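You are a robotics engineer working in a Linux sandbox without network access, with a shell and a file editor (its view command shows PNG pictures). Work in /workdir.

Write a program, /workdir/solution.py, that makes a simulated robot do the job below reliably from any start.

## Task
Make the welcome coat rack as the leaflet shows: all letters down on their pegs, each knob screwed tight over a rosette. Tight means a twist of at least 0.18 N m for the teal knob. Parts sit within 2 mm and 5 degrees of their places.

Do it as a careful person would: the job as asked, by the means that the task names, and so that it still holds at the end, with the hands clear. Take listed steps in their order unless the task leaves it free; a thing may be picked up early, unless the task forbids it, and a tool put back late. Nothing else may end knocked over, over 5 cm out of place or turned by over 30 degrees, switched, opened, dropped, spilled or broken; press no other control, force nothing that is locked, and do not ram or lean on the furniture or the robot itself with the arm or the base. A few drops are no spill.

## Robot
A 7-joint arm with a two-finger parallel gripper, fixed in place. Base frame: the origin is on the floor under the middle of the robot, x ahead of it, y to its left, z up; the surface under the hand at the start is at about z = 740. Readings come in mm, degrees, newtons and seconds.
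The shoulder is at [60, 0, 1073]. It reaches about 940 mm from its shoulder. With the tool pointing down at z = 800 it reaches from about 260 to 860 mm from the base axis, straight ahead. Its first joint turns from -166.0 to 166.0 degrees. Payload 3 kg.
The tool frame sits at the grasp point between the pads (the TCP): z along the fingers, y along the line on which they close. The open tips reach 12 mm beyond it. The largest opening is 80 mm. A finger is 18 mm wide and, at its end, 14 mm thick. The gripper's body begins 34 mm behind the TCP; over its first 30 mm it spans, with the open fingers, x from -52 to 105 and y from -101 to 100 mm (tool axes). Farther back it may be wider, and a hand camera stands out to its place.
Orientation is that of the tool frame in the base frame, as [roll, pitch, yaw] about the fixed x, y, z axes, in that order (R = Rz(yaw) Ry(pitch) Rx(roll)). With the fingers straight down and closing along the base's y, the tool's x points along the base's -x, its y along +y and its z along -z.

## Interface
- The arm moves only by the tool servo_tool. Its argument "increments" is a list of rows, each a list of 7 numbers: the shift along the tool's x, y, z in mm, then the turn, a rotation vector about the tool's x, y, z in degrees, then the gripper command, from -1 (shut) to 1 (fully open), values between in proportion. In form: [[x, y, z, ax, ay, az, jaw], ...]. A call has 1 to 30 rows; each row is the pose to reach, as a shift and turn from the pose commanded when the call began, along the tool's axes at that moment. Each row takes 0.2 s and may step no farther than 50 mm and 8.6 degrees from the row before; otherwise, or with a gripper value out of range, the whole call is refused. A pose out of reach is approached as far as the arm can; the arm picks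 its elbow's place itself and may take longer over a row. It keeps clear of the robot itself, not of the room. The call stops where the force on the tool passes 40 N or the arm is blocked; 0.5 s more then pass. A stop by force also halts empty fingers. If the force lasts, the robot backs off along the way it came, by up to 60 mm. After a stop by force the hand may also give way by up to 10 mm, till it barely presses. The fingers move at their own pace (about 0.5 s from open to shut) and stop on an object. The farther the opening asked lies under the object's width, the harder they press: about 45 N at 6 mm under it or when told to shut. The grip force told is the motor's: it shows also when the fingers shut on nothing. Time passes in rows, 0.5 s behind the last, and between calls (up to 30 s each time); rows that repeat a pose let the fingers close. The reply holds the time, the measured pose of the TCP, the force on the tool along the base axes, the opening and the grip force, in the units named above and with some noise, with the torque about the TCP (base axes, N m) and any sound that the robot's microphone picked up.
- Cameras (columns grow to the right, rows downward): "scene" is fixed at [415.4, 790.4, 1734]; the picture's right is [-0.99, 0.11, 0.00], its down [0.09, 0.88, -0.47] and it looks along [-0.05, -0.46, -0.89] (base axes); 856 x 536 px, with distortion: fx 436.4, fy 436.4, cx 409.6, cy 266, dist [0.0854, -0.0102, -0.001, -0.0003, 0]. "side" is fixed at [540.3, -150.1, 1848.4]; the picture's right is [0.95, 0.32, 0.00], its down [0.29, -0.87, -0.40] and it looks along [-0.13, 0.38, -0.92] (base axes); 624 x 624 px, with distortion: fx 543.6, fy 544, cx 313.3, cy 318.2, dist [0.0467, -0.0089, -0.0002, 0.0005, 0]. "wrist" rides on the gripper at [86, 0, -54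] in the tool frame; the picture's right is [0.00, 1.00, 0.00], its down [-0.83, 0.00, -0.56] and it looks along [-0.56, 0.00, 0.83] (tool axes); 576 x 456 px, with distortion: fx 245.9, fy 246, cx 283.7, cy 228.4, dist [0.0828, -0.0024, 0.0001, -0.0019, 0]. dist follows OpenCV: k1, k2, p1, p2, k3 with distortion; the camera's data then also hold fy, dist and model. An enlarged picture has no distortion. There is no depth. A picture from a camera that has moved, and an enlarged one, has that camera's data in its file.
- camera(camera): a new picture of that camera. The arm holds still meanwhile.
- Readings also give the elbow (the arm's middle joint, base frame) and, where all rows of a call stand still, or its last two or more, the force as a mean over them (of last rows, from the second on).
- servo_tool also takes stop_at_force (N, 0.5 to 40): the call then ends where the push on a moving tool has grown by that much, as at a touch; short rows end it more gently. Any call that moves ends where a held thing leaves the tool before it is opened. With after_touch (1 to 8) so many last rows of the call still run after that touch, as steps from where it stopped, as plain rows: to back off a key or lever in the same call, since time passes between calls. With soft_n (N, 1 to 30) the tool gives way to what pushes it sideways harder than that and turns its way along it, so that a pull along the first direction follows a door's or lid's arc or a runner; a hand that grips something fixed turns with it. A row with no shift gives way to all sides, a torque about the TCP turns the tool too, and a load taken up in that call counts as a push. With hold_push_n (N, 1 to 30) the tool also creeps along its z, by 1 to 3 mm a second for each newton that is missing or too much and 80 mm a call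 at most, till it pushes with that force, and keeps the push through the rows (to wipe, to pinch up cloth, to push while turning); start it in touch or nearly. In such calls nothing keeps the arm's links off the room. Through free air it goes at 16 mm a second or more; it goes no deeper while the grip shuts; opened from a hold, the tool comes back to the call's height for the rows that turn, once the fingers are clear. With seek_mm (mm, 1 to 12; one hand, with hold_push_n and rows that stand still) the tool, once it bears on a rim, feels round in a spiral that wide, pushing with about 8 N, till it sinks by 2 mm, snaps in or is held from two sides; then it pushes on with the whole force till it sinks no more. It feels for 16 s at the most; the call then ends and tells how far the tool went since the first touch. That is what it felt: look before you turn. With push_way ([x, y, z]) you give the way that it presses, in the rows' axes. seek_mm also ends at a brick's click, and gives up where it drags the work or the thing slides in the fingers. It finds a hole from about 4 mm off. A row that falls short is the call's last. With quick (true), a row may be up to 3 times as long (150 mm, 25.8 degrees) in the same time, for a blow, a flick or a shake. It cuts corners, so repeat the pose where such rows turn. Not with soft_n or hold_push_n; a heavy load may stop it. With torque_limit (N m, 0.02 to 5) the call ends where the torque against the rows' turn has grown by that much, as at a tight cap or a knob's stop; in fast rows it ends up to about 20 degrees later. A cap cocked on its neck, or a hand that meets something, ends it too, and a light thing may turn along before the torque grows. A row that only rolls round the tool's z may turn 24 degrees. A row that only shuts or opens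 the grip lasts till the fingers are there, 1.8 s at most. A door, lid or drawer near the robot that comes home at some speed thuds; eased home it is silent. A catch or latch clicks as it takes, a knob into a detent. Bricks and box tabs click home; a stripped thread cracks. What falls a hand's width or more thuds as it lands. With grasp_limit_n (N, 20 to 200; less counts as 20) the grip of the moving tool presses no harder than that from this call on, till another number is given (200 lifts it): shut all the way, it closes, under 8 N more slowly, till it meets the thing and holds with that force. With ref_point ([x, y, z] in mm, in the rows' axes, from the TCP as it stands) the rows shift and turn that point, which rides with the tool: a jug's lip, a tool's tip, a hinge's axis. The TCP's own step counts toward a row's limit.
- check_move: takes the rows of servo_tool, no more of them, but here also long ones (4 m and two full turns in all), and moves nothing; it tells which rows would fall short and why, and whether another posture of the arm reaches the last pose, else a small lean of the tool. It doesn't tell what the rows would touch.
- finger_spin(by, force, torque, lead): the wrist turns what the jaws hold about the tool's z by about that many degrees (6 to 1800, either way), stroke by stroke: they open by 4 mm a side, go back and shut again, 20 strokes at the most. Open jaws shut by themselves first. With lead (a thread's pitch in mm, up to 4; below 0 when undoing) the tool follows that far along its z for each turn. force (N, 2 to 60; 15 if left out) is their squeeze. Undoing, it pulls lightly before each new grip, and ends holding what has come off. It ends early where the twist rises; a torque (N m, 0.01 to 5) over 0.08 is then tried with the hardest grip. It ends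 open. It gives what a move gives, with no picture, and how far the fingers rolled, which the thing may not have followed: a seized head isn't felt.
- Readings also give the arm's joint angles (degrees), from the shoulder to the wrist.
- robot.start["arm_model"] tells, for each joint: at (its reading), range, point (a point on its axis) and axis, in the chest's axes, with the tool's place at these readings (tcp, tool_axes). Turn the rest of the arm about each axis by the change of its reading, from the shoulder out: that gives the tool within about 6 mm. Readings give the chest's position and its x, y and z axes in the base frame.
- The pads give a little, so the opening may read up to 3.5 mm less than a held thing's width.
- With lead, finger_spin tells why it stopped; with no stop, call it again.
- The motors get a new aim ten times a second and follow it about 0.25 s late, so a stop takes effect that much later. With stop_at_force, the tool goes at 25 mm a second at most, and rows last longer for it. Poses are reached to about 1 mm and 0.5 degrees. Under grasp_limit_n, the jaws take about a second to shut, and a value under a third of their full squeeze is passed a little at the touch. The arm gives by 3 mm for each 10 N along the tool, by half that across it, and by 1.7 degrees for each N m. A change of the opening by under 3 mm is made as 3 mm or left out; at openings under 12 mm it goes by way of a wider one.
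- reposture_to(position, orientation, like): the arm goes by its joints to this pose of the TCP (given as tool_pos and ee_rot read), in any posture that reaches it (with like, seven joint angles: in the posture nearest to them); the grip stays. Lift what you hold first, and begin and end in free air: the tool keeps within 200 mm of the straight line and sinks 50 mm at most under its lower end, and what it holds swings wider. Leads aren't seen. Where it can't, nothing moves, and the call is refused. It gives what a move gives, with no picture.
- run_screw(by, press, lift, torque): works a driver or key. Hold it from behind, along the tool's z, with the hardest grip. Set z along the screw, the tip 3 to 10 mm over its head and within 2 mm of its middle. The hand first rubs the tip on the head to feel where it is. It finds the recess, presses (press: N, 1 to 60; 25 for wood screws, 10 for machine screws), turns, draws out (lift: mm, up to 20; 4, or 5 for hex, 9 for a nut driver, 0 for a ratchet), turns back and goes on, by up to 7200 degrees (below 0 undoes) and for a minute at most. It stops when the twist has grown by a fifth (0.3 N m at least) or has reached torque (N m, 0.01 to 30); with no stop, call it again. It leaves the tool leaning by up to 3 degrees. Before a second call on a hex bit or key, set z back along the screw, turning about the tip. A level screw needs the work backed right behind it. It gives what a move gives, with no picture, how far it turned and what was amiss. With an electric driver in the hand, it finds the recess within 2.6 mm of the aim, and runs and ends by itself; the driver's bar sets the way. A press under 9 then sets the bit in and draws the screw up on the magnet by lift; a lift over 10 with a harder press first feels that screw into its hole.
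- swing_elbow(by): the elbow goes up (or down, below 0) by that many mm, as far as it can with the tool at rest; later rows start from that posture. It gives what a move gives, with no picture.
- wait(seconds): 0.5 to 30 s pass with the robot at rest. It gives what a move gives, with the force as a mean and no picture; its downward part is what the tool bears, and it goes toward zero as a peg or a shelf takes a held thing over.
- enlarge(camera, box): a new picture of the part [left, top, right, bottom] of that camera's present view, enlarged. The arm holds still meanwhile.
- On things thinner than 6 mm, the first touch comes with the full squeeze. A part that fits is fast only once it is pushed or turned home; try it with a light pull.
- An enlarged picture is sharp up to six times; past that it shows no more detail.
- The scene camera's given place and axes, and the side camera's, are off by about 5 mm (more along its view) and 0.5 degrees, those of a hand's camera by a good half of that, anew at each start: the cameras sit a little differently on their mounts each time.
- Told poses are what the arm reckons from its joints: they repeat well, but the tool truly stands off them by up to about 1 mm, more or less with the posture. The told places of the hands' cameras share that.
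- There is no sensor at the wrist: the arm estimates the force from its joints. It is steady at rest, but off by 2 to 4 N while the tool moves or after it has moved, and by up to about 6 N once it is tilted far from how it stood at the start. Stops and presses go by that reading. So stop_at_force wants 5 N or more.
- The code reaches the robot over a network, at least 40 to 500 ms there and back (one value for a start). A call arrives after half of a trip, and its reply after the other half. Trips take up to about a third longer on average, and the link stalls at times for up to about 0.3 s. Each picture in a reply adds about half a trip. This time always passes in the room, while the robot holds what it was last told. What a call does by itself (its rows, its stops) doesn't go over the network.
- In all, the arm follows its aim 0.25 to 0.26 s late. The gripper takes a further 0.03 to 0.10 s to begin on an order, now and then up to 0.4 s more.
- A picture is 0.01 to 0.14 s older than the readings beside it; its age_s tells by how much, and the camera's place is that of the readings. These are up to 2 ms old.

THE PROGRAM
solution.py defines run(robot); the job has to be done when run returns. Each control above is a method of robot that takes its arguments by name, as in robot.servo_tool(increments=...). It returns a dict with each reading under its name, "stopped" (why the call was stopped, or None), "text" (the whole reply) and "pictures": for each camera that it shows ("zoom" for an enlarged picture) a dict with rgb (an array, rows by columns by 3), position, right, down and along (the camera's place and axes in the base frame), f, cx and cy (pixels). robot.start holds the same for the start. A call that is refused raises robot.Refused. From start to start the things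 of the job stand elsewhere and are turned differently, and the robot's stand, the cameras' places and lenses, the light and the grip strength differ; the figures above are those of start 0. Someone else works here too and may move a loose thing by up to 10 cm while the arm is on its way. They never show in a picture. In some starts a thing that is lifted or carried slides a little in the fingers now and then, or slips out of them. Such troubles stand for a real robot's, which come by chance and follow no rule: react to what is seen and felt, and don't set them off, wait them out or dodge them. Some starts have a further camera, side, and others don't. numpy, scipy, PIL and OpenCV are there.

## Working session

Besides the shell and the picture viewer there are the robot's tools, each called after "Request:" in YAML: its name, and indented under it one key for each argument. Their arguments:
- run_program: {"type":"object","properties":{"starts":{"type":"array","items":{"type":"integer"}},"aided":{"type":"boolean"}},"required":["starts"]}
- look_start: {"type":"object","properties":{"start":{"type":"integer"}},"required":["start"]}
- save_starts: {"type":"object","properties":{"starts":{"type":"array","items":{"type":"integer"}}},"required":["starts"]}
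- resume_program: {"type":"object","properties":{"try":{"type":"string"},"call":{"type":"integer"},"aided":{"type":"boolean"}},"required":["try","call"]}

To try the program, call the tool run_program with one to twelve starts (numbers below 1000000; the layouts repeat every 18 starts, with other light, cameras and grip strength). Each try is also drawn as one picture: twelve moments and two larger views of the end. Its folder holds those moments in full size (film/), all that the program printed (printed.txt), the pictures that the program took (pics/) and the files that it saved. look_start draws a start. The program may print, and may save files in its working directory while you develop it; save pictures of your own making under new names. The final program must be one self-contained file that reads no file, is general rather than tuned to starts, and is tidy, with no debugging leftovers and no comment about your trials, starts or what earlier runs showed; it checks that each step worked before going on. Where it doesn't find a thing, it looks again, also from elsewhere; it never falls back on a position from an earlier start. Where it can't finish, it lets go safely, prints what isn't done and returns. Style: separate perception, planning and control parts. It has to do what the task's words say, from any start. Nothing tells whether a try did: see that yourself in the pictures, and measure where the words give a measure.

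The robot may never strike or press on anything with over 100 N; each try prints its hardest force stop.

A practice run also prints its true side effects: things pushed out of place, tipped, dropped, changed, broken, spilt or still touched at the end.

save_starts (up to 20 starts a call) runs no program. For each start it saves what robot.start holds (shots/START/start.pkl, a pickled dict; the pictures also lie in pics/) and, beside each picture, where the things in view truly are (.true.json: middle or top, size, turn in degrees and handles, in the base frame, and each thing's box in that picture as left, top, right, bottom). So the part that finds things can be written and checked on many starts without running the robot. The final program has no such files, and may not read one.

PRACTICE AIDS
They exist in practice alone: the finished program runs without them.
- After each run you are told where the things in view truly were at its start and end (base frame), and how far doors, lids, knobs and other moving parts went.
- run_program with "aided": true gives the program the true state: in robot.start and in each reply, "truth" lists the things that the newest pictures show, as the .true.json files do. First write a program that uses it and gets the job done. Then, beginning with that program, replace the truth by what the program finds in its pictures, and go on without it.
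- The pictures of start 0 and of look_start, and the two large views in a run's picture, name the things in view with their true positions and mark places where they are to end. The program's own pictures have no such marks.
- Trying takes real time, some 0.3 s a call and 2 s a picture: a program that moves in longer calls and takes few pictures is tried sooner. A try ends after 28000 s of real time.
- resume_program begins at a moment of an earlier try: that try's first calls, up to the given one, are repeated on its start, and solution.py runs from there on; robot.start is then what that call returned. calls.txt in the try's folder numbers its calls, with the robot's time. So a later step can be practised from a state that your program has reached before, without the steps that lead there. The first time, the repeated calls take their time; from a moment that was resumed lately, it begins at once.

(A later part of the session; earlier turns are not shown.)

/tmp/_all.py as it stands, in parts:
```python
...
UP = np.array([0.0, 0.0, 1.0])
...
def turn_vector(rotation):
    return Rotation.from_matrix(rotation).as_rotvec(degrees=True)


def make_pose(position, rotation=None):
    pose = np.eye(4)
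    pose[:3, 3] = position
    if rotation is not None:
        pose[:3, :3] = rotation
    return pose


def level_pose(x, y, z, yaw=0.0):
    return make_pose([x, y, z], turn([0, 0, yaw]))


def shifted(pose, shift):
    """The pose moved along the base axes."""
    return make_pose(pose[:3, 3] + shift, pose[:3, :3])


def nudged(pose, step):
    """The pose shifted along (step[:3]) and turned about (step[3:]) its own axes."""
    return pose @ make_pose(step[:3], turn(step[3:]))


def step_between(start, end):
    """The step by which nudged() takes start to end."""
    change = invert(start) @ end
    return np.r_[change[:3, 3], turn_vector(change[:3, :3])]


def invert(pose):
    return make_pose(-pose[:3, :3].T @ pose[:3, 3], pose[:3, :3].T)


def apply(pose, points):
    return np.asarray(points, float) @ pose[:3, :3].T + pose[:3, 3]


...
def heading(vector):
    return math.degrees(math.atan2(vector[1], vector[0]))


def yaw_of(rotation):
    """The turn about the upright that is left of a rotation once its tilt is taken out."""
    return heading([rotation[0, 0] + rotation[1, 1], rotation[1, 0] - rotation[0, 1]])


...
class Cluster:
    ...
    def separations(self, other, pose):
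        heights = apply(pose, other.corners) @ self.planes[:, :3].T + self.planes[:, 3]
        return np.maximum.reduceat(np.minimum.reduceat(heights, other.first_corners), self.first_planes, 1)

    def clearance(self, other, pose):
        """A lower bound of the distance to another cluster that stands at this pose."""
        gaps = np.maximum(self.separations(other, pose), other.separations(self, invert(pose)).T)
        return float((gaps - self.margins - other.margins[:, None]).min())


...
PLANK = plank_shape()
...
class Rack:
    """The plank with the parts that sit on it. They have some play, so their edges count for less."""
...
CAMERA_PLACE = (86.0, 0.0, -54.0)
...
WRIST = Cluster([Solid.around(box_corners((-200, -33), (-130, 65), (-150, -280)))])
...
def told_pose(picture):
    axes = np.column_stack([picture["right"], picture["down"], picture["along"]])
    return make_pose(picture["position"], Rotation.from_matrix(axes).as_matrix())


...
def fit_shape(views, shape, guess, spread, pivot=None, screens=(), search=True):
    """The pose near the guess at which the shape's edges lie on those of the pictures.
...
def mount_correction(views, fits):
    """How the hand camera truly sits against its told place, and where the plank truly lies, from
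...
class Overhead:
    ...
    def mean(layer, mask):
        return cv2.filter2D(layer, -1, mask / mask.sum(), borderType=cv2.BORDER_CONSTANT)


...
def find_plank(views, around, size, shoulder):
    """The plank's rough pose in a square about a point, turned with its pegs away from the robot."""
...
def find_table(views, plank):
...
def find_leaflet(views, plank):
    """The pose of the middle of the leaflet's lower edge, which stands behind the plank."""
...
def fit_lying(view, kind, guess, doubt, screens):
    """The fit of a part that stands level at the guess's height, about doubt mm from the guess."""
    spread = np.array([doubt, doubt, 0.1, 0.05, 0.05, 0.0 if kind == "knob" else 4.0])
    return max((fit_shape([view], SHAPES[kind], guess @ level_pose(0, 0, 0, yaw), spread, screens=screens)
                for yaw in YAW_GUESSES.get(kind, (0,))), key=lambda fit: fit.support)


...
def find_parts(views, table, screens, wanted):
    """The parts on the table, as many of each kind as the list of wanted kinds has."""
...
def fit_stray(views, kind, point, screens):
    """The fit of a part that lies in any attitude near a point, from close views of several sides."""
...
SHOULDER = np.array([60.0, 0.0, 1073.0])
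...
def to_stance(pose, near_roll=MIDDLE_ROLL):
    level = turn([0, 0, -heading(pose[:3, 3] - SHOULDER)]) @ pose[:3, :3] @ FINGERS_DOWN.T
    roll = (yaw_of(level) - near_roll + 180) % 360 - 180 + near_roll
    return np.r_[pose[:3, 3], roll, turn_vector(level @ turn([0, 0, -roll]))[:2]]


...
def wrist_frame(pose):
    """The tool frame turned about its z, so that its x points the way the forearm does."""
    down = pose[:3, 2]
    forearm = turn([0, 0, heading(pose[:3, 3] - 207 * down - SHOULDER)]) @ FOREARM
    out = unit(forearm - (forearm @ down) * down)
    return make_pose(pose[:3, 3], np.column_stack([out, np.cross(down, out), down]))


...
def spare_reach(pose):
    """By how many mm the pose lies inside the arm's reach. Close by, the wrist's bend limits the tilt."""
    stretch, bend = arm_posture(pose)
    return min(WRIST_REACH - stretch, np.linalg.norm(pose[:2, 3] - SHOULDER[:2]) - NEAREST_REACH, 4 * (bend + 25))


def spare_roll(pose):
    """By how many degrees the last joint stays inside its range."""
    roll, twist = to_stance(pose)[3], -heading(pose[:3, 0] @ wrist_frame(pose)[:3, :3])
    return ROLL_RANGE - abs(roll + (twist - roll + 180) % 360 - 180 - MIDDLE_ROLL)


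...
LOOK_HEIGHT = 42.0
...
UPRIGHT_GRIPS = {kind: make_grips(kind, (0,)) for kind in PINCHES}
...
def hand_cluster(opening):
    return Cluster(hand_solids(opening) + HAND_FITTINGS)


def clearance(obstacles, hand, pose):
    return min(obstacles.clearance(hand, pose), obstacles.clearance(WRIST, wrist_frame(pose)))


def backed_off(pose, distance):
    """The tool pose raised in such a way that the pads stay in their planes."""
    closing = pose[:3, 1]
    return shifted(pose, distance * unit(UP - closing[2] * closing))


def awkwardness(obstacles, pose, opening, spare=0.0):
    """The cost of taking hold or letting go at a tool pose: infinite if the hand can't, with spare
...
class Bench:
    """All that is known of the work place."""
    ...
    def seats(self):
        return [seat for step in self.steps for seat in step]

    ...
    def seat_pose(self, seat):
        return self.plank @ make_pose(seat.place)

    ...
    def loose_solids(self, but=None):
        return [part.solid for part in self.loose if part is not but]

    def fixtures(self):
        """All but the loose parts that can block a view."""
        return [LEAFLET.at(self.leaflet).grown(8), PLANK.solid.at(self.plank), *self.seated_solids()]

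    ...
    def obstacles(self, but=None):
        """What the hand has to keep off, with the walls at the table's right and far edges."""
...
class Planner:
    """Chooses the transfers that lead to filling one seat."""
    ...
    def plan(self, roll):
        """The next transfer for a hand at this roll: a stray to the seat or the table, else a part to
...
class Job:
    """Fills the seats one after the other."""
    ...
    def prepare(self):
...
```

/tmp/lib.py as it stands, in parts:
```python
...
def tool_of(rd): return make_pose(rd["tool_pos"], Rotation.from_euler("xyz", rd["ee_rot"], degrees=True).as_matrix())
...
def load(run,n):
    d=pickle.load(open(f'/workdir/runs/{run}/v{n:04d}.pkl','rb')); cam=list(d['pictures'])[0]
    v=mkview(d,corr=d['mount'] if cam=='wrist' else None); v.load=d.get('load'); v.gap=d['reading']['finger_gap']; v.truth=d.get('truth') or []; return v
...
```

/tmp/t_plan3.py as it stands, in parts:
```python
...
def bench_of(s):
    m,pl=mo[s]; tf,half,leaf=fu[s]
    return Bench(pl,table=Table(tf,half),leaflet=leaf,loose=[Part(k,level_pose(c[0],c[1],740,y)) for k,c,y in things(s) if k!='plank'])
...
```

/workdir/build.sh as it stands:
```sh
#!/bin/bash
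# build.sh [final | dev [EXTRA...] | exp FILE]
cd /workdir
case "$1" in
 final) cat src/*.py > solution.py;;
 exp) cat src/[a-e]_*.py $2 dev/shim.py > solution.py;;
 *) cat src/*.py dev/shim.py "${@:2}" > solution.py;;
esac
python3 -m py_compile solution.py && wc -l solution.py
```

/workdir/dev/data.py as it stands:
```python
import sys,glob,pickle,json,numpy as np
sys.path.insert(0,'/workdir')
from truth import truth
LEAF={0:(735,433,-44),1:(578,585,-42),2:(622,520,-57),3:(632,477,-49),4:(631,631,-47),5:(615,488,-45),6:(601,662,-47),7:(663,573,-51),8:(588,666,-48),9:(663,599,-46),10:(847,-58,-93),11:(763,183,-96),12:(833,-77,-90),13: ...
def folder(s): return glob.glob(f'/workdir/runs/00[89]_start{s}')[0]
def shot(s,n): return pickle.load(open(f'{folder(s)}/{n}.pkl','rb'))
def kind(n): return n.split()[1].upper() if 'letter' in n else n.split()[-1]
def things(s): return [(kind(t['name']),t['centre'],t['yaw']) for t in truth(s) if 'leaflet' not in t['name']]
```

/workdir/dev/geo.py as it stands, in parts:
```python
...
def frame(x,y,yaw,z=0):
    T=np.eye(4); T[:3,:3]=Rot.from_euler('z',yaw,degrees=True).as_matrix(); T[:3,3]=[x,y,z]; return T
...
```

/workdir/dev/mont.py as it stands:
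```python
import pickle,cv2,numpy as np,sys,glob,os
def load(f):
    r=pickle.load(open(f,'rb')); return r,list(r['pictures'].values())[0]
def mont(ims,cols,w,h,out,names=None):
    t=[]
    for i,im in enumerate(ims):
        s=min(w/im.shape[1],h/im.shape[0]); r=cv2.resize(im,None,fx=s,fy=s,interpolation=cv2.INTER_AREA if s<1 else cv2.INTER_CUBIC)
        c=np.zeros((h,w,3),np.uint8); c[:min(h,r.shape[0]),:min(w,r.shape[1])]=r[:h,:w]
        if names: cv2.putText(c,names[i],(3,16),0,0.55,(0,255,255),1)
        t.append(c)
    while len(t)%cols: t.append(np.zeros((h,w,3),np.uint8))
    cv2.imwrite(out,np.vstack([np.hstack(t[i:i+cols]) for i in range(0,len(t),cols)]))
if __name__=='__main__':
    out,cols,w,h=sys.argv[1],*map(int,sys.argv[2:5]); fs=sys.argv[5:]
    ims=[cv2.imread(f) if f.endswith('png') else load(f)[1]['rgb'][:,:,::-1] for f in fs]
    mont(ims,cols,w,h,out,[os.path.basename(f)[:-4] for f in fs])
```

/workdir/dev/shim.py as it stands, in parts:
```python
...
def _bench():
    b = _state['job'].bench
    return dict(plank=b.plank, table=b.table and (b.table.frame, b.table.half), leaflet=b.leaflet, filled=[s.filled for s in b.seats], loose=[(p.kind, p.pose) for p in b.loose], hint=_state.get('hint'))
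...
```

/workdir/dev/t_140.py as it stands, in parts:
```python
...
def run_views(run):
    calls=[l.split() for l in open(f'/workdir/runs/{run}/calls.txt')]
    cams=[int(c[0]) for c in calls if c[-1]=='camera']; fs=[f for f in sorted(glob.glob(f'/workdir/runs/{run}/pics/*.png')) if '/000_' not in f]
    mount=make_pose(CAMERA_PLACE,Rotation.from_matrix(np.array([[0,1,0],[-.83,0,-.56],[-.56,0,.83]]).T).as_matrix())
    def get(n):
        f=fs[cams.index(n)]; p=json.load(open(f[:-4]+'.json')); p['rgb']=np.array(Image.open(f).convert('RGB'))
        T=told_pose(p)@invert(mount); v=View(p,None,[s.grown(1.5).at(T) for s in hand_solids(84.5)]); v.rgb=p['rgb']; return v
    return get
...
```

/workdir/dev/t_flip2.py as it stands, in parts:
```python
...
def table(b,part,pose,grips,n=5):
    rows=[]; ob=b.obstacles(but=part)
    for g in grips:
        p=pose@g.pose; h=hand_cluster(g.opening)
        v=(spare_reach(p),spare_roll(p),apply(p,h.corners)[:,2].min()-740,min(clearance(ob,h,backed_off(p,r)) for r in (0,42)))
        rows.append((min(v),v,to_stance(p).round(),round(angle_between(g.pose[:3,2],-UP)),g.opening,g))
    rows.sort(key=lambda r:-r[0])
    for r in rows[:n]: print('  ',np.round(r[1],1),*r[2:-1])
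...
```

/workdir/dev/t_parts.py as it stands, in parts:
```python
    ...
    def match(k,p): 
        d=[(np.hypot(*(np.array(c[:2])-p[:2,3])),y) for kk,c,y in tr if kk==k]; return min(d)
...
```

View /tmp/m.png

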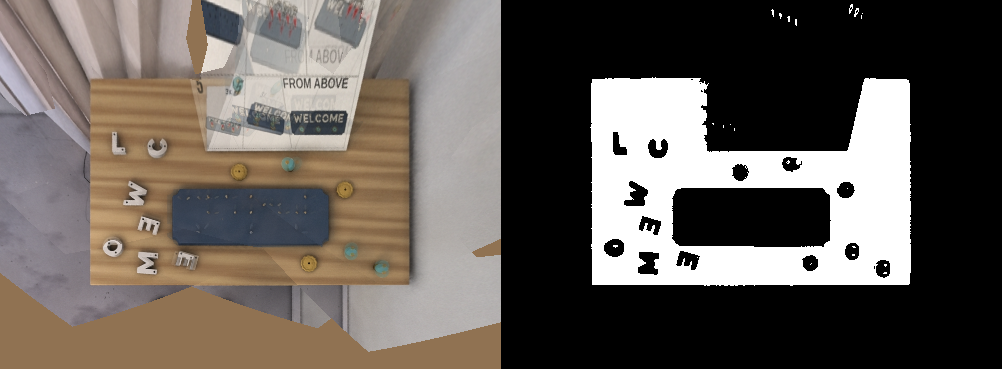

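```bash
cd /workdir/dev; cat > t_140b.py <<'EOF'
from t_140 import *
get=run_views('045_start140'); pl=level_pose(530,247,762,-45)
b=bench_of(14); b.plank=pl
for s in b.seats[:2]: s.filled=True
for ns in ((175,177,179,181,183,185),(276,278,280,282,284,286)):
    vs=[get(n) for n in ns]
    f=fit_shape([vs[0]],Rack(b.seats[:2]),pl,np.array([5,5,1.5,.2,.2,1])); print('plank',f.support,step_between(pl,f.pose))
    b.loose=[]; b.loose=find_parts(vs,b.table,b.fixtures(),[s.kind for s in b.seats if not s.filled])
    print([(p.kind,*p.pose[:3,3].round().astype(int).tolist(),round(yaw_of(p.pose))) for p in b.loose])
    P=Planner(b,b.seats[2]); t=P.plan(180); print(len(P.endings),t and (t.cost,t.grip.hooks,bool(t.seat)))
    ob=b.obstacles()
    for g in UPRIGHT_GRIPS['L']:
        T=shifted(b.seat_pose(b.seats[2])@g.pose,UP); cl=hand_cluster(g.opening)
        gaps=np.maximum(ob.separations(cl,T), cl.separations(ob,invert(T)).T)-ob.margins-cl.margins[:,None]
        i,j=np.unravel_index(gaps.argmin(),gaps.shape)
        print('  ',g.width,to_stance(T)[3].round(),'roll',round(spare_roll(T)),'reach',round(spare_reach(T)),'room',gaps.min().round(1),i,j,'wrist',round(ob.clearance(WRIST,wrist_frame(T))),awkwardness(ob,T,g.opening))
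EOF
python3 t_140b.py
```

```text
plank 0.9428571428571428 [-2.22 -1.62  2.84 -0.37 -0.   -0.03]
[('E', 298, 294, 739, -151), ('L', 360, 641, 739, -69), ('O', 178, 472, 739, 73), ('M', 215, 367, 739, 41), ('C', 474, 592, 739, 45), ('rosette', 560, 22, 739, -39), ('knob', 666, -33, 739, -45), ('rosette', 599, 369, 739, -32), ('knob', 692, -127, 739, -45), ('knob', 718, 268, 739, -45), ('rosette', 789, 107, 739, -32)]
2 (np.float64(2.5511420173532313), False, True)
   56 280.0 roll 110 reach 195 room 2.3 0 0 wrist 145 1.9000000000000152
   56 100.0 roll 40 reach 195 room 2.3 0 0 wrist 145 1.9186480080156099
   37 191.0 roll 131 reach 188 room -10.0 2 20 wrist 145 inf
   37 371.0 roll 19 reach 188 room -10.0 0 20 wrist 145 inf
   13.2 189.0 roll 129 reach 201 room -10.1 2 20 wrist 145 inf
   13.2 369.0 roll 21 reach 201 room -10.1 0 20 wrist 145 inf
plank 0.9589285714285715 [-2.29 -1.75  2.73 -0.36 -0.01 -0.04]
[('E', 302, 291, 739, -151), ('O', 178, 472, 739, 73), ('M', 215, 367, 739, 41), ('L', 182, 513, 739, -110), ('C', 474, 592, 739, 45), ('rosette', 599, 370, 739, -33), ('rosette', 557, 25, 739, -38), ('knob', 666, -33, 739, -45), ('rosette', 788, 107, 739, -33), ('knob', 692, -127, 739, -45), ('knob', 720, 265, 739, -45)]
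2 (np.float64(2.48684433755564), False, True)
   56 280.0 roll 110 reach 195 room 2.3 0 0 wrist 145 1.9000000000000152
   56 100.0 roll 40 reach 195 room 2.3 0 0 wrist 145 1.9186480080156099
   37 191.0 roll 131 reach 188 room -10.0 2 20 wrist 145 inf
   37 371.0 roll 19 reach 188 room -10.0 0 20 wrist 145 inf
   13.2 189.0 roll 129 reach 201 room -10.1 2 20 wrist 145 inf
   13.2 369.0 roll 21 reach 201 room -10.1 0 20 wrist 145 inf
```

```bash
cd /workdir/dev; cat > t_140c.py <<'EOF'
from t_140 import *
get0=run_views('045_start140'); pl=level_pose(530,247,762,-45)
rack=Rack([]); v=get0(6); rough=find_plank([v],pl[:3,3],900,SHOULDER); p0=fit_shape([v],rack,rough,np.array([5,5,1.5,.2,.2,1])).pose
views=[get0(n) for n in (8,10,12,14)]
fits=[fit_shape([v],PLANK,p0,np.array([3,3,2,.3,.3,.6])) for v in views]; print([(round(f.support,2),f.edge_count) for f in fits])
corr,plank=mount_correction(views,fits); print('corr',corr,'plank',step_between(pl,plank))
def get(n): v=get0(n); v.pose=nudged(v.pose,corr); return v
b=Bench(plank)
def survey(ns,nf):
    for s in b.seats[:nf]: s.filled=True
    vs=[get(n) for n in ns]
    rough=find_plank(vs[:1],b.plank[:3,3],900,SHOULDER)
    f=fit_shape(vs[:1],Rack(b.seats[:nf]),rough,np.array([5,5,1.5,.2,.2,1])); b.plank=f.pose; print('plank',round(f.support,2),step_between(pl,f.pose))
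    b.table=b.table or find_table(vs,b.plank); b.leaflet=find_leaflet(vs,b.plank); print(' table',step_between(pl,b.table.frame),b.table.half,'leaflet',step_between(pl,b.leaflet))
    b.loose=[]; b.loose=find_parts(vs,b.table,b.fixtures(),[s.kind for s in b.seats if not s.filled])
    print([(p.kind,*p.pose[:3,3].round(1).tolist(),round(yaw_of(p.pose))) for p in b.loose])
survey((16,18,20,22,24,26),0)
survey((67,69,71,73,75,77),0)
survey((175,177,179,181,183,185),2)
P=Planner(b,b.seats[2]); t=P.plan(180); print(len(P.endings),t and (t.cost,t.grip.hooks,bool(t.seat)))
L=[p for p in b.loose if p.kind=='L'][0]
for n in (161,190):
    f=fit_lying(get(n),'L',L.pose,3.,b.fixtures()+b.loose_solids(but=L)); print(n,f.support,f.edge_count,f.pose[:3,3])
f=fit_stray([get(n) for n in (164,167,170)],'L',L.middle,b.fixtures()+b.loose_solids(but=L)); print(f.support,f.edge_count,f.pose[:3,3])
EOF
python3 t_140c.py
```

```text
[(np.float64(0.96), 472), (np.float64(0.97), 229), (np.float64(1.0), 206), (np.float64(0.97), 206)]
corr [ 0.3  -0.44  4.24 -0.13 -0.02  0.03] plank [-1.88  0.96 -0.13 -0.25  0.05  0.01]
plank 0.97 [-1.94  0.9  -0.3  -0.25 -0.05 -0.06]
 table [ -2.06 108.23 -22.77  -0.25  -0.05  -0.56] [479.13 310.81] leaflet [ 82.28 202.81 -23.11  -0.25  -0.05   0.94]
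[('E', 300.5, 293.8, 739.2, -151), ('M', 215.8, 368.9, 739.2, 41), ('O', 179.0, 473.3, 739.2, -107), ('C', 476.8, 591.1, 739.2, 45), ('W', 335.1, 536.6, 739.2, 30), ('E', 299.3, 447.4, 739.2, -152), ('L', 408.5, 677.5, 739.2, -45), ('rosette', 559.7, 24.7, 739.2, -39), ('knob', 694.5, -123.7, 739.2, -46), ('rosette', 602.5, 367.7, 739.2, -31), ('knob', 668.8, -30.5, 739.2, -46), ('rosette', 789.4, 106.5, 739.2, -33), ('knob', 720.2, 267.1, 739.2, -46)]
plank 0.96 [-1.8   1.01 -0.32 -0.27 -0.02 -0.04]
 table [ -2.06 108.23 -22.77  -0.25  -0.05  -0.56] [479.13 310.81] leaflet [ 82.33 202.96 -23.24  -0.27  -0.02   0.96]
[('E', 300.7, 293.9, 739.2, -151), ('O', 179.0, 473.0, 739.2, -107), ('M', 215.7, 368.7, 739.2, 41), ('C', 476.9, 591.0, 739.2, 45), ('E', 299.4, 447.5, 739.2, -152), ('W', 253.8, 486.2, 739.2, 37), ('L', 408.6, 677.5, 739.2, -45), ('rosette', 559.8, 24.9, 739.2, -39), ('knob', 668.7, -30.5, 739.2, -46), ('rosette', 789.5, 106.2, 739.2, -32), ('rosette', 602.6, 367.8, 739.2, -33), ('knob', 720.2, 267.2, 739.2, -46), ('knob', 694.4, -123.6, 739.2, -46)]
plank 0.94 [-1.47  1.05 -0.35 -0.3  -0.03 -0.06]
 table [ -2.06 108.23 -22.77  -0.25  -0.05  -0.56] [479.13 310.81] leaflet [ 79.72 199.97 -23.33  -0.3   -0.03  -0.06]
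[('E', 300.6, 293.7, 739.2, -151), ('L', 361.1, 641.6, 739.2, -69), ('M', 215.8, 368.7, 739.2, 41), ('O', 179.1, 473.1, 739.2, -106), ('C', 476.9, 591.0, 739.2, 45), ('rosette', 560.0, 24.6, 739.2, -39), ('knob', 694.1, -123.7, 739.2, -46), ('knob', 668.4, -30.5, 739.2, -46), ('knob', 719.9, 267.0, 739.2, -46), ('rosette', 602.7, 366.9, 739.2, -32), ('rosette', 789.8, 106.3, 739.2, -33)]
2 (np.float64(2.550184821000841), False, True)
161 0.9741379310344828 116 [360.71 641.93 739.18]
190 0.9586776859504132 121 [360.56 642.26 739.22]
0.33966745843230406 421 [295.29 686.99 764.66]
```

```bash
cd /workdir; cat > dev/exp/probe140.py <<'EOF'

def _assemble(self):
    self.prepare(); b = self.bench
    print('plank', b.plank[:3, 3], turn_vector(b.plank[:3, :3]), 'table', b.table.frame[:3, 3], b.table.half, 'leaflet', step_between(b.plank, b.leaflet))
    print([(p.kind, *p.pose[:3, 3].round(1).tolist()) for p in b.loose])
    P = Planner(b, b.seats[2]); t = P.plan(180); print(len(P.endings), t and (t.cost, t.grip.hooks, bool(t.seat)))
    L = [p for p in b.loose if p.kind == 'L'][0]; ob = b.obstacles(but=L)
    for g in UPRIGHT_GRIPS['L']:
        for T in (L.pose @ g.pose, shifted(b.seat_pose(b.seats[2]) @ g.pose, UP)):
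            cl = hand_cluster(g.opening)
            print(g.width, round(spare_roll(T)), round(spare_reach(T)), round(ob.clearance(cl, T), 1), round(apply(T, cl.corners)[:, 2].min(), 1), end=' | ')
        print()
    _pk.dump(_bench(), open('bench.pkl', 'wb'))
Job.assemble = _assemble
Job.withdraw = lambda self: None
EOF
./build.sh dev dev/exp/probe140.py
```

```text
2068 solution.py
```

Request:
resume_program:
  try: "045_start140"
  call: 0

```text
refused: call: 1 to 394 in that try
```

Request:
resume_program:
  try: "045_start140"
  call: 1

```text
start 140: the program crashed; ended at 1 s after 0 calls; force stops 0; side effects: none; picture: runs/046_start140/film.png
truly, at the start (base frame, mm): blue plank middle [530.0, 247.0, 761.0], turned -45.0 degrees; wooden w letter middle [336.0, 536.0, 748.0], turned 30.0 degrees; wooden e letter middle [302.0, 293.0, 748.0], turned -151.0 degrees; wooden l letter middle [409.0, 677.0, 748.0], turned -45.0 degrees; wooden c letter middle [477.0, 589.0, 748.0], turned 45.0 degrees; wooden o letter middle [180.0, 472.0, 748.0], turned -107.0 degrees; wooden m letter middle [217.0, 368.0, 748.0], turned 41.0 degrees; wooden e letter middle [301.0, 447.0, 748.0], turned -152.0 degrees; gilt rosette middle [561.0, 24.0, 745.0], turned -100.0 degrees; gilt rosette middle [791.0, 105.0, 745.0], turned 28.0 degrees; gilt rosette middle [604.0, 366.0, 745.0], turned -2.0 degrees; teal knob middle [670.0, -32.0, 758.0], turned 6.0 degrees; teal knob middle [696.0, -125.0, 758.0], turned 48.0 degrees; teal knob middle [722.0, 266.0, 758.0], turned -86.0 degrees
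truly, at the end (base frame, mm): blue plank middle [530.0, 247.0, 761.0], turned -45.0 degrees; wooden w letter middle [336.0, 536.0, 748.0], turned 30.0 degrees; wooden e letter middle [302.0, 293.0, 748.0], turned -151.0 degrees; wooden l letter middle [409.0, 677.0, 748.0], turned -45.0 degrees; wooden c letter middle [477.0, 589.0, 748.0], turned 45.0 degrees; wooden o letter middle [180.0, 472.0, 748.0], turned -107.0 degrees; wooden m letter middle [217.0, 368.0, 748.0], turned 41.0 degrees; wooden e letter middle [301.0, 447.0, 748.0], turned -152.0 degrees; gilt rosette middle [561.0, 24.0, 745.0], turned -100.0 degrees; gilt rosette middle [791.0, 105.0, 745.0], turned 28.0 degrees; gilt rosette middle [604.0, 366.0, 745.0], turned -2.0 degrees; teal knob middle [670.0, -32.0, 758.0], turned 6.0 degrees; teal knob middle [696.0, -125.0, 758.0], turned 48.0 degrees; teal knob middle [722.0, 266.0, 758.0], turned -86.0 degrees
Traceback (most recent call last):
  File "solution.py", line 2053, in run
    _run(_Spy(robot))
    ~~~~^^^^^^^^^^^^^
  File "solution.py", line 1975, in run
    job = Job(robot)
  File "solution.py", line 2016, in _jinit2
    def _jinit2(self, robot): _jinit(self, robot); _state['job'] = self
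                              ~~~~~~^^^^^^^^^^^^^
  File "solution.py", line 1746, in __init__
    self.arm, self.bench = Arm(robot), Bench()
                           ~~~^^^^^^^
  File "solution.py", line 2009, in _init2
    def _init2(self, robot): _init(self, robot); _state['arm'] = self
                             ~~~~~^^^^^^^^^^^^^
  File "solution.py", line 1450, in __init__
    self.mount = invert(self.pose) @ told_pose(robot.start["pictures"]["wrist"])
                                               ~~~~~~~~~~~~~~~~~~~~~~~^^^^^^^^^
KeyError: 'wrist'
```

Request:
resume_program:
  try: "045_start140"
  call: 3

```text
start 140: the program ran to its end; ended at 42 s after 26 calls; force stops 0; side effects: none; picture: runs/047_start140/film.png
truly, at the start (base frame, mm): blue plank middle [530.0, 247.0, 761.0], turned -45.0 degrees; wooden w letter middle [336.0, 536.0, 748.0], turned 30.0 degrees; wooden e letter middle [302.0, 293.0, 748.0], turned -151.0 degrees; wooden l letter middle [409.0, 677.0, 748.0], turned -45.0 degrees; wooden c letter middle [477.0, 589.0, 748.0], turned 45.0 degrees; wooden o letter middle [180.0, 472.0, 748.0], turned -107.0 degrees; wooden m letter middle [217.0, 368.0, 748.0], turned 41.0 degrees; wooden e letter middle [301.0, 447.0, 748.0], turned -152.0 degrees; gilt rosette middle [561.0, 24.0, 745.0], turned -100.0 degrees; gilt rosette middle [791.0, 105.0, 745.0], turned 28.0 degrees; gilt rosette middle [604.0, 366.0, 745.0], turned -2.0 degrees; teal knob middle [670.0, -32.0, 758.0], turned 6.0 degrees; teal knob middle [696.0, -125.0, 758.0], turned 48.0 degrees; teal knob middle [722.0, 266.0, 758.0], turned -86.0 degrees
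truly, at the end (base frame, mm): blue plank middle [530.0, 247.0, 761.0], turned -45.0 degrees; wooden w letter middle [336.0, 536.0, 748.0], turned 30.0 degrees; wooden e letter middle [302.0, 293.0, 748.0], turned -151.0 degrees; wooden l letter middle [409.0, 677.0, 748.0], turned -45.0 degrees; wooden c letter middle [477.0, 589.0, 748.0], turned 45.0 degrees; wooden o letter middle [180.0, 472.0, 748.0], turned -107.0 degrees; wooden m letter middle [217.0, 368.0, 748.0], turned 41.0 degrees; wooden e letter middle [301.0, 447.0, 748.0], turned -152.0 degrees; gilt rosette middle [561.0, 24.0, 745.0], turned -100.0 degrees; gilt rosette middle [791.0, 105.0, 745.0], turned 28.0 degrees; gilt rosette middle [604.0, 366.0, 745.0], turned -2.0 degrees; teal knob middle [670.0, -32.0, 758.0], turned 6.0 degrees; teal knob middle [696.0, -125.0, 758.0], turned 48.0 degrees; teal knob middle [722.0, 266.0, 758.0], turned -86.0 degrees
plank [530.38 247.9  762.53] [ -0.18   0.02 -45.12] table [605.37 323.16 740.21] [478.98 309.83] leaflet [ 80.98 199.07 -22.     0.     0.     0.  ]
[('E', 301.7, 292.7, 740.2), ('E', 299.9, 447.0, 740.2), ('O', 180.2, 471.7, 740.2), ('M', 216.5, 367.4, 740.2), ('W', 336.0, 535.8, 740.2), ('C', 478.8, 589.2, 740.2), ('L', 409.8, 676.5, 740.2), ('rosette', 560.3, 23.8, 740.2), ('knob', 694.4, -124.6, 740.2), ('rosette', 603.9, 366.3, 740.2), ('rosette', 790.1, 104.3, 740.2), ('knob', 669.0, -31.8, 740.2), ('knob', 720.8, 264.9, 740.2)]
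6 (np.float64(2.6069449631825035), False, True)
56 139 28 31.8 742.4 | 56 111 197 2.3 765.5 | 
56 11 28 31.8 742.4 | 56 39 197 2.3 765.5 | 
37 101 51 31.4 742.5 | 37 131 189 2.3 765.7 | 
37 49 51 31.4 742.5 | 37 19 189 2.3 765.7 | 
13.2 101 15 31.4 742.4 | 13.2 129 203 2.3 765.6 | 
13.2 49 15 31.4 742.4 | 13.2 21 203 2.3 765.6 | 
Not fitted: W, E, L, C, O, M, E, rosette, rosette, rosette, knob, knob, knob
```

```bash
cd /workdir/dev; cat > t_140d.py <<'EOF'
exec(open('t_140c.py').read().split("survey((67")[0])
mount=make_pose(CAMERA_PLACE,Rotation.from_matrix(np.array([[0,1,0],[-.83,0,-.56],[-.56,0,.83]]).T).as_matrix())
print('recorded eye at #30',get0(30).eye)
base=[p.pose.copy() for p in b.loose]
for dz in (0,-1,-1.5,-2,-3):
    for p,q in zip(b.loose,base): p.pose=shifted(q,dz*UP)
    t=Planner(b,b.seats[0]).plan(180)
    print('table z %.1f'%b.loose[0].pose[2,3],'hook' if t.grip.hooks else 'seat' if t.seat else 'reloc', apply(backed_off(t.pick_pose,LOOK_HEIGHT),CAMERA_PLACE))
EOF
python3 t_140d.py | tail -6; cd ../runs; for d in */log.txt; do awk -v d=${d%/*} '/fit plank/{k++; if(k==6){print d, $NF; exit}}' $d; done | tr -d ']' | awk '{print $2}' | sort -n | awk '{a[NR]=$1} END{print NR; for(i=1;i<=NR;i++) printf "%s ", a[i]}'
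```

```text
recorded eye at #30 [378.3 526.3 905.4]
table z 739.2 seat [242.15 482.63 850.42]
table z 738.2 seat [242.15 482.63 849.42]
table z 737.7 reloc [378.55 562.23 866.63]
table z 737.2 hook [378.59 527.1  905.84]
table z 736.2 hook [378.59 527.1  904.84]
66
    761.17 761.31 761.38 761.47 761.73 761.89 761.92 761.92 761.93 761.98 762.07 762.09 762.12 762.15 762.19 762.25 762.32 762.32 762.37 762.39 762.44 762.44 762.45 762.47 762.51 762.53 762.53 762.56 762.58 762.59 762.62 762.63 762.64 762.65 762.66 762.67 762.68 762.71 762.72 762.73 762.76 762.78 762.79 762.82 762.86 762.88 762.95 762.95 762.96 763.02 763.16 763.17 763.26 763.41 763.42 763.43 763.51 763.71 763.78 763.79 763.86 764.12 
```

```bash
cd /workdir/dev; cat > t_cal.py <<'EOF'
from lib import *
runs=sorted(d for d in glob.glob('/workdir/runs/*/') if os.path.exists(d+'v0014.pkl') and os.path.exists(d+'v0008.pkl'))
print(len(runs)); rows=[]
for d in runs:
    out=[]
    for n in (6,8,10,12,14,16):
        try: r=pickle.load(open(f'{d}v{n:04d}.pkl','rb'))
        except Exception: continue
        if n==16 or r.get('mount') is None or 'wrist' not in r['pictures']: continue
        out.append(step_between(tool_of(r['reading'])@r['mount'],told_pose(r['pictures']['wrist'])))
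    if len(out)==5: rows.append(out)
rows=np.array(rows); print(rows.shape,list(r.keys()))
print('sd per view\n',(rows-rows.mean(axis=1,keepdims=True)).std(axis=0).round(3)); print('max\n',np.abs(rows).max(axis=0))
EOF
python3 t_cal.py; grep -m1 -A12 "^#7 " ../runs/047_start140/log.txt | cut -c1-200; grep "fit plank" ../runs/047_start140/log.txt
```

```text
67
(66, 5, 6) ['stopped', 'text', 'taken', 'pictures', 'reading', 'load', 'bench', 'mount']
sd per view
 [[0.39 0.32 0.36 0.05 0.06 0.06]
 [0.34 0.34 0.22 0.04 0.04 0.03]
 [0.42 0.42 0.22 0.04 0.04 0.04]
 [0.98 0.91 0.61 0.05 0.07 0.05]
 [1.   0.89 0.56 0.06 0.07 0.06]]
max
 [[1.85 1.4  1.25 0.24 0.26 0.18]
 [1.38 1.22 0.79 0.16 0.13 0.12]
 [1.43 1.52 1.05 0.13 0.14 0.11]
 [2.84 2.62 1.61 0.21 0.22 0.28]
 [1.79 1.87 1.38 0.18 0.18 0.19]]
#7 t12.0 servo n5  [512.9, 234.2, 942.6] [179.8, -10.4, -134.6] F [0.0, -0.1, 0.3] gap 80.1 j [27, 8, 2, 126, -4, 55, -15]
#8 picture {'camera': 'wrist'}
#9 t14.0 servo n4  [494.7, 215.3, 853.7] [-179.6, -28.4, -135.4] F [1.0, -0.5, -0.7] gap 80.1 j [28, 23, 1, 119, -9, 65, -10]
#10 picture {'camera': 'wrist'}
#11 t18.2 servo n15  [435.4, 310.5, 863.7] [179.9, 0.1, -45.0] F [1.1, -0.2, 0.5] gap 80.1 j [19, 12, 19, 140, -8, 29, -90]
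#12 picture {'camera': 'wrist'}
#13 t25.0 servo n28  [590.2, 154.9, 862.8] [-179.4, -0.3, 135.0] F [-1.1, 1.3, -0.4] gap 80.1 j [30, 20, -14, 126, 8, 35, 56]
#14 picture {'camera': 'wrist'}
   fit plank 0.97/472 [ 0.4   0.89  0.87 -0.1   0.12  0.08] at [527.44 246.76 765.77]
   fit plank 0.98/232 [ 0.23  2.55  1.34 -0.13  0.17  0.04] at [528.49 248.06 766.24]
   fit plank 0.99/207 [ 4.43  2.82  1.2  -0.12 -0.02  0.07] at [531.65 245.28 766.1 ]
   fit plank 0.98/205 [-1.41  4.75  0.93 -0.11  0.21 -0.09] at [528.89 250.77 765.8 ]
#15 t27.9 repos n0  [423.2, 170.2, 1045.0] [-179.9, 0.1, -154.9] F [2.1, 0.8, -1.3] gap 80.1 j [25, -24, 0, 147, 0, 56, 0]
   fit plank 0.95/486 [ 0.36  4.28  2.91 -0.38 -0.07  0.98] at [526.52 246.41 764.91]
   fit plank 0.97/472 [ 0.4   0.89  0.87 -0.1   0.12  0.08] at [527.44 246.76 765.77]
   fit plank 0.98/232 [ 0.23  2.55  1.34 -0.13  0.17  0.04] at [528.49 248.06 766.24]
   fit plank 0.99/207 [ 4.43  2.82  1.2  -0.12 -0.02  0.07] at [531.65 245.28 766.1 ]
   fit plank 0.98/205 [-1.41  4.75  0.93 -0.11  0.21 -0.09] at [528.89 250.77 765.8 ]
   fit plank 0.96/483 [ 0.01  5.9   0.53 -0.17 -0.05  0.88] at [530.38 247.9  762.53]
```

```bash
cd /workdir/dev; cat > t_cal2.py <<'EOF'
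from lib import *
for d in sys.argv[1:]:
    print(d)
    fs=sorted(glob.glob(f'/workdir/runs/{d}/v*.pkl'))
    for f in fs[:22]:
        r=pickle.load(open(f,'rb'))
        if 'wrist' not in r['pictures']: continue
        T=tool_of(r['reading']); C=told_pose(r['pictures']['wrist']); M=invert(T)@C
        print(f[-8:-4],'yaw %5.0f'%heading(T[:3,0]),'mount in tool',M[:3,3],turn_vector(M[:3,:3]),'age',r['pictures']['wrist']['age_s'],r.get('taken'), r['reading']['time'])
print(r['text'])
EOF
python3 t_cal2.py 047_start140 044_start4
```

```text
047_start140
0003 yaw   177 mount in tool [ 86.87   1.15 -53.95] [-26.82 -26.75  87.08] age 0.038  5.4
0006 yaw  -155 mount in tool [ 86.23   1.72 -53.76] [-26.92 -26.72  87.1 ] age 0.035  9.1
0008 yaw  -135 mount in tool [ 85.86   1.28 -54.19] [-26.88 -26.79  87.11] age 0.03  12.0
0010 yaw  -135 mount in tool [ 85.61   1.04 -54.1 ] [-26.85 -26.86  87.07] age 0.045  14.0
0012 yaw   -45 mount in tool [ 84.97   0.02 -53.65] [-26.84 -26.81  87.14] age 0.037  18.2
0014 yaw   135 mount in tool [ 87.61  -0.07 -54.04] [-26.82 -26.71  86.95] age 0.031  25.0
0016 yaw  -155 mount in tool [ 85.83   1.29 -53.85] [-26.73 -26.72  87.12] age 0.049  27.9
0018 yaw  -115 mount in tool [ 85.44   0.66 -53.85] [-26.88 -26.74  87.07] age 0.055  31.2
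0020 yaw  -121 mount in tool [ 85.26   1.04 -53.95] [-26.76 -26.71  87.03] age 0.031  33.6
0022 yaw  -149 mount in tool [ 86.28   1.2  -53.85] [-26.89 -26.72  87.04] age 0.048  36.6
0024 yaw  -170 mount in tool [ 87.48   2.27 -53.7 ] [-26.87 -26.93  86.96] age 0.042  38.8
0026 yaw   179 mount in tool [ 86.51   1.28 -53.84] [-26.83 -26.72  87.1 ] age 0.023  41.8
044_start4
0003 yaw  -162 mount in tool [ 85.1  -0.7 -53.9] [-26.57 -26.85  87.18] age 0.107  2.6
0006 yaw  -134 mount in tool [ 85.98  -0.84 -53.65] [-26.78 -26.7   87.26] age 0.109  6.1
0008 yaw  -135 mount in tool [ 85.74  -1.26 -53.5 ] [-26.76 -26.8   87.15] age 0.082  8.8
0010 yaw  -135 mount in tool [ 86.07  -1.39 -53.7 ] [-26.72 -26.81  87.06] age 0.113  10.6
0012 yaw   -45 mount in tool [ 87.47  -0.09 -54.04] [-26.85 -26.7   87.19] age 0.085  14.6
0014 yaw   135 mount in tool [ 85.02  -0.04 -53.7 ] [-26.78 -26.96  87.01] age 0.1  21.0
0016 yaw  -133 mount in tool [ 86.01  -0.83 -54.3 ] [-26.66 -26.83  87.19] age 0.086  24.1
0018 yaw  -101 mount in tool [ 86.23  -0.96 -53.9 ] [-26.6  -26.76  87.03] age 0.106  26.9
0020 yaw  -110 mount in tool [ 86.87  -1.07 -53.75] [-26.75 -26.8   87.14] age 0.106  29.2
0022 yaw  -134 mount in tool [ 86.3   -1.02 -53.95] [-26.64 -26.79  87.14] age 0.086  31.9
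0024 yaw  -157 mount in tool [ 85.42  -0.46 -54.15] [-26.71 -26.9   87.02] age 0.1  33.8
0026 yaw  -164 mount in tool [ 85.28  -0.99 -54.4 ] [-26.56 -26.79  87.06] age 0.088  36.0
0030 yaw  -164 mount in tool [ 85.34  -0.73 -53.95] [-26.65 -26.81  87.12] age 0.099  58.5
0044 yaw  -133 mount in tool [ 86.24  -1.36 -54.  ] [-26.61 -26.71  87.17] age 0.085  85.2
0046 yaw  -101 mount in tool [ 86.75  -0.84 -54.05] [-26.67 -26.78  87.17] age 0.094  88.8
0048 yaw  -110 mount in tool [ 86.61  -1.23 -53.95] [-26.67 -26.71  87.09] age 0.087  91.8
0050 yaw  -134 mount in tool [ 86.3   -1.47 -53.16] [-26.55 -26.79  86.99] age 0.101  93.7
0052 yaw  -157 mount in tool [ 85.36  -1.93 -54.3 ] [-26.92 -26.56  86.76] age 0.109  95.6
0054 yaw  -164 mount in tool [ 85.59  -0.99 -54.5 ] [-26.63 -26.85  87.13] age 0.113  98.0
0060 yaw   108 mount in tool [ 84.97   0.79 -54.15] [-26.77 -26.9   87.08] age 0.082  122.0
0063 yaw  -132 mount in tool [ 86.39  -1.23 -53.8 ] [-26.74 -26.79  87.16] age 0.104  128.0
taken
```

```bash
cd /workdir/dev; cat > t_cal3.py <<'EOF'
from lib import *
import re
res={}
for d in sorted(glob.glob('/workdir/runs/*/log.txt'))[-45:]:
    d=d[:-7]; kinds={}
    for l in open(d+'log.txt'):
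        m=re.match(r'#(\d+) t\S+ (\w+)',l)
        if m: kinds[int(m[1])]=m[2]
    rows=[]
    for f in sorted(glob.glob(d+'v*.pkl'))[:70]:
        r=pickle.load(open(f,'rb')); n=int(f[-8:-4])
        if 'wrist' not in r['pictures'] or n-1 not in kinds: continue
        T=tool_of(r['reading']); C=told_pose(r['pictures']['wrist'])
        rows.append((kinds[n-1],C[:3,3]-apply(T,CAMERA_PLACE),turn_vector((invert(T)@C)[:3,:3]),n))
    if len(rows)<10: continue
    m=np.median([r[1] for r in rows],axis=0); ma=np.median([r[2] for r in rows],axis=0)
    for k,v,a,n in rows: res.setdefault(k,[]).append((*(v-m),*(a-ma)))
    print(d[14:],m,end=' ')
print()
for k,v in res.items():
    v=np.array(v); print(k,len(v),'mean',v.mean(0),'sd',v.std(0),'99%',np.percentile(np.abs(v),99,axis=0),'max',np.abs(v).max(0))
EOF
python3 t_cal3.py | cut -c1-1500; python3 - <<'EOF'
import json,glob,pickle
for n,f in zip((6,8,10,12,14,16,18),sorted(glob.glob('/workdir/runs/045_start140/pics/*wrist.json'))[2:]):
    p=json.load(open(f)); q=pickle.load(open(f'/workdir/runs/047_start140/v{n:04d}.pkl','rb'))['pictures']['wrist']; print(n,p['position'],p['along'],'|',q['position'],q['along'])
EOF
```

```text
019_start4/ [ 0.85 -0.97 -0.15] 020_start3/ [-0.17 -1.15 -0.1 ] 020_start4/ [ 0.84 -0.9  -0.1 ] 020_start6/ [-0.96  0.62 -0.7 ] 021_start4/ [ 0.9  -0.9  -0.05] 021_start6/ [-0.62  0.68 -0.7 ] 022_start0/ [-1.67 -0.12 -0.15] 022_start10/ [ 1.07  0.75 -0.15] 022_start7/ [-0.02 -1.26 -0.05] 023_start0/ [-1.51 -0.09 -0.2 ] 024_start21/ [-0.54  0.78 -0.05] 024_start30/ [-0.11 -1.41 -0.1 ] 025_start17/ [-0.99 -0.24 -0.05] 025_start37/ [-0.92  0.19  0.  ] 025_start38/ [-1.12  0.64 -0.15] 025_start41/ [ 0.77  0.14 -0.05] 025_start44/ [ 0.43 -1.52 -0.19] 025_start45/ [0.49 0.74 0.  ] 025_start47/ [-1.09 -0.68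 -0.1 ] 025_start49/ [-1.48 -0.32 -0.1 ] 025_start50/ [-1.4  -0.33 -0.19] 027_start101/ [-0.61 -0.83 -0.05] 027_start107/ [ 1.37  0.08 -0.15] 028_start101/ [-0.68 -0.81 -0.05] 028_start107/ [ 1.36  0.05 -0.15] 028_start17/ [-1.05 -0.24  0.  ] 032_start108/ [ 0.35 -1.11 -0.1 ] 032_start115/ [-1.29  0.57 -0.15] 032_start117/ [ 0.82  0.07 -0.05] 040_start124/ [ 0.1   1.42 -0.15] 043_start11/ [-0.71 -0.83 -0.1 ] 043_start16/ [-1.27 -0.52 -0.1 ] 043_start4/ [ 0.81 -0.89 -0.07] 043_start6/ [-0.94  0.75 -0.65] 044_start11/ [-0.71 -0.85  0.  ] 044_start16/ [-1.26 -0.55 -0.1 ] 044_start4/ [ 0.8  -0.84 -0.15] 047_start140/ [-0.77  1.13 -0.15] 
repos 825 mean [-0.07  0.01  0.01  0.03 -0.   -0.  ] sd [0.33 0.36 0.26 0.09 0.08 0.07] 99% [1.09 1.22 0.84 0.4  0.27 0.24] max [1.67 2.2  1.35 0.6  0.47 0.53]
servo 1522 mean [ 0.06  0.03 -0.01 -0.01 -0.   -0.  ] sd [0.28 0.28 0.19 0.07 0.07 0.04] 99% [1.04 1.15 0.59 0.23 0.21 0.12] max [1.57 1.84 0.87 0.32 0.36 0.25]
6 [335.1, 132.3, 1098.6] [0.5115, 0.2366, -0.8261] | [ 331.5  132.5 1098.6] [ 0.51    0.2411 -0.8257]
8 [459.5, 181.7, 1010.9] [0.282, 0.2907, -0.9143] | [ 459.7  181.8 1011.4] [ 0.2814  0.2904 -0.9146]
10 [457.5, 181.0, 941.2] [0.0741, 0.0673, -0.995] | [458.4 181.5 942. ] [ 0.0772  0.0678 -0.9948]
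12 [495.3, 250.5, 916.5] [-0.4015, 0.3932, -0.8272] | [495.6 250.4 917.2] [-0.3998  0.3979 -0.8256]
14 [528.8, 218.8, 915.6] [0.3958, -0.4044, -0.8246] | [528.8 217.  917.3] [ 0.3894 -0.399  -0.8301]
16 [345.1, 134.4, 1098.6] [0.5097, 0.2416, -0.8258] | [ 344.8  135.  1098.7] [ 0.5098  0.2372 -0.8269]
18 [197.1, 298.8, 1098.9] [0.2359, 0.511, -0.8266] | [ 196.6  298.8 1098.7] [ 0.234   0.51   -0.8278]
```

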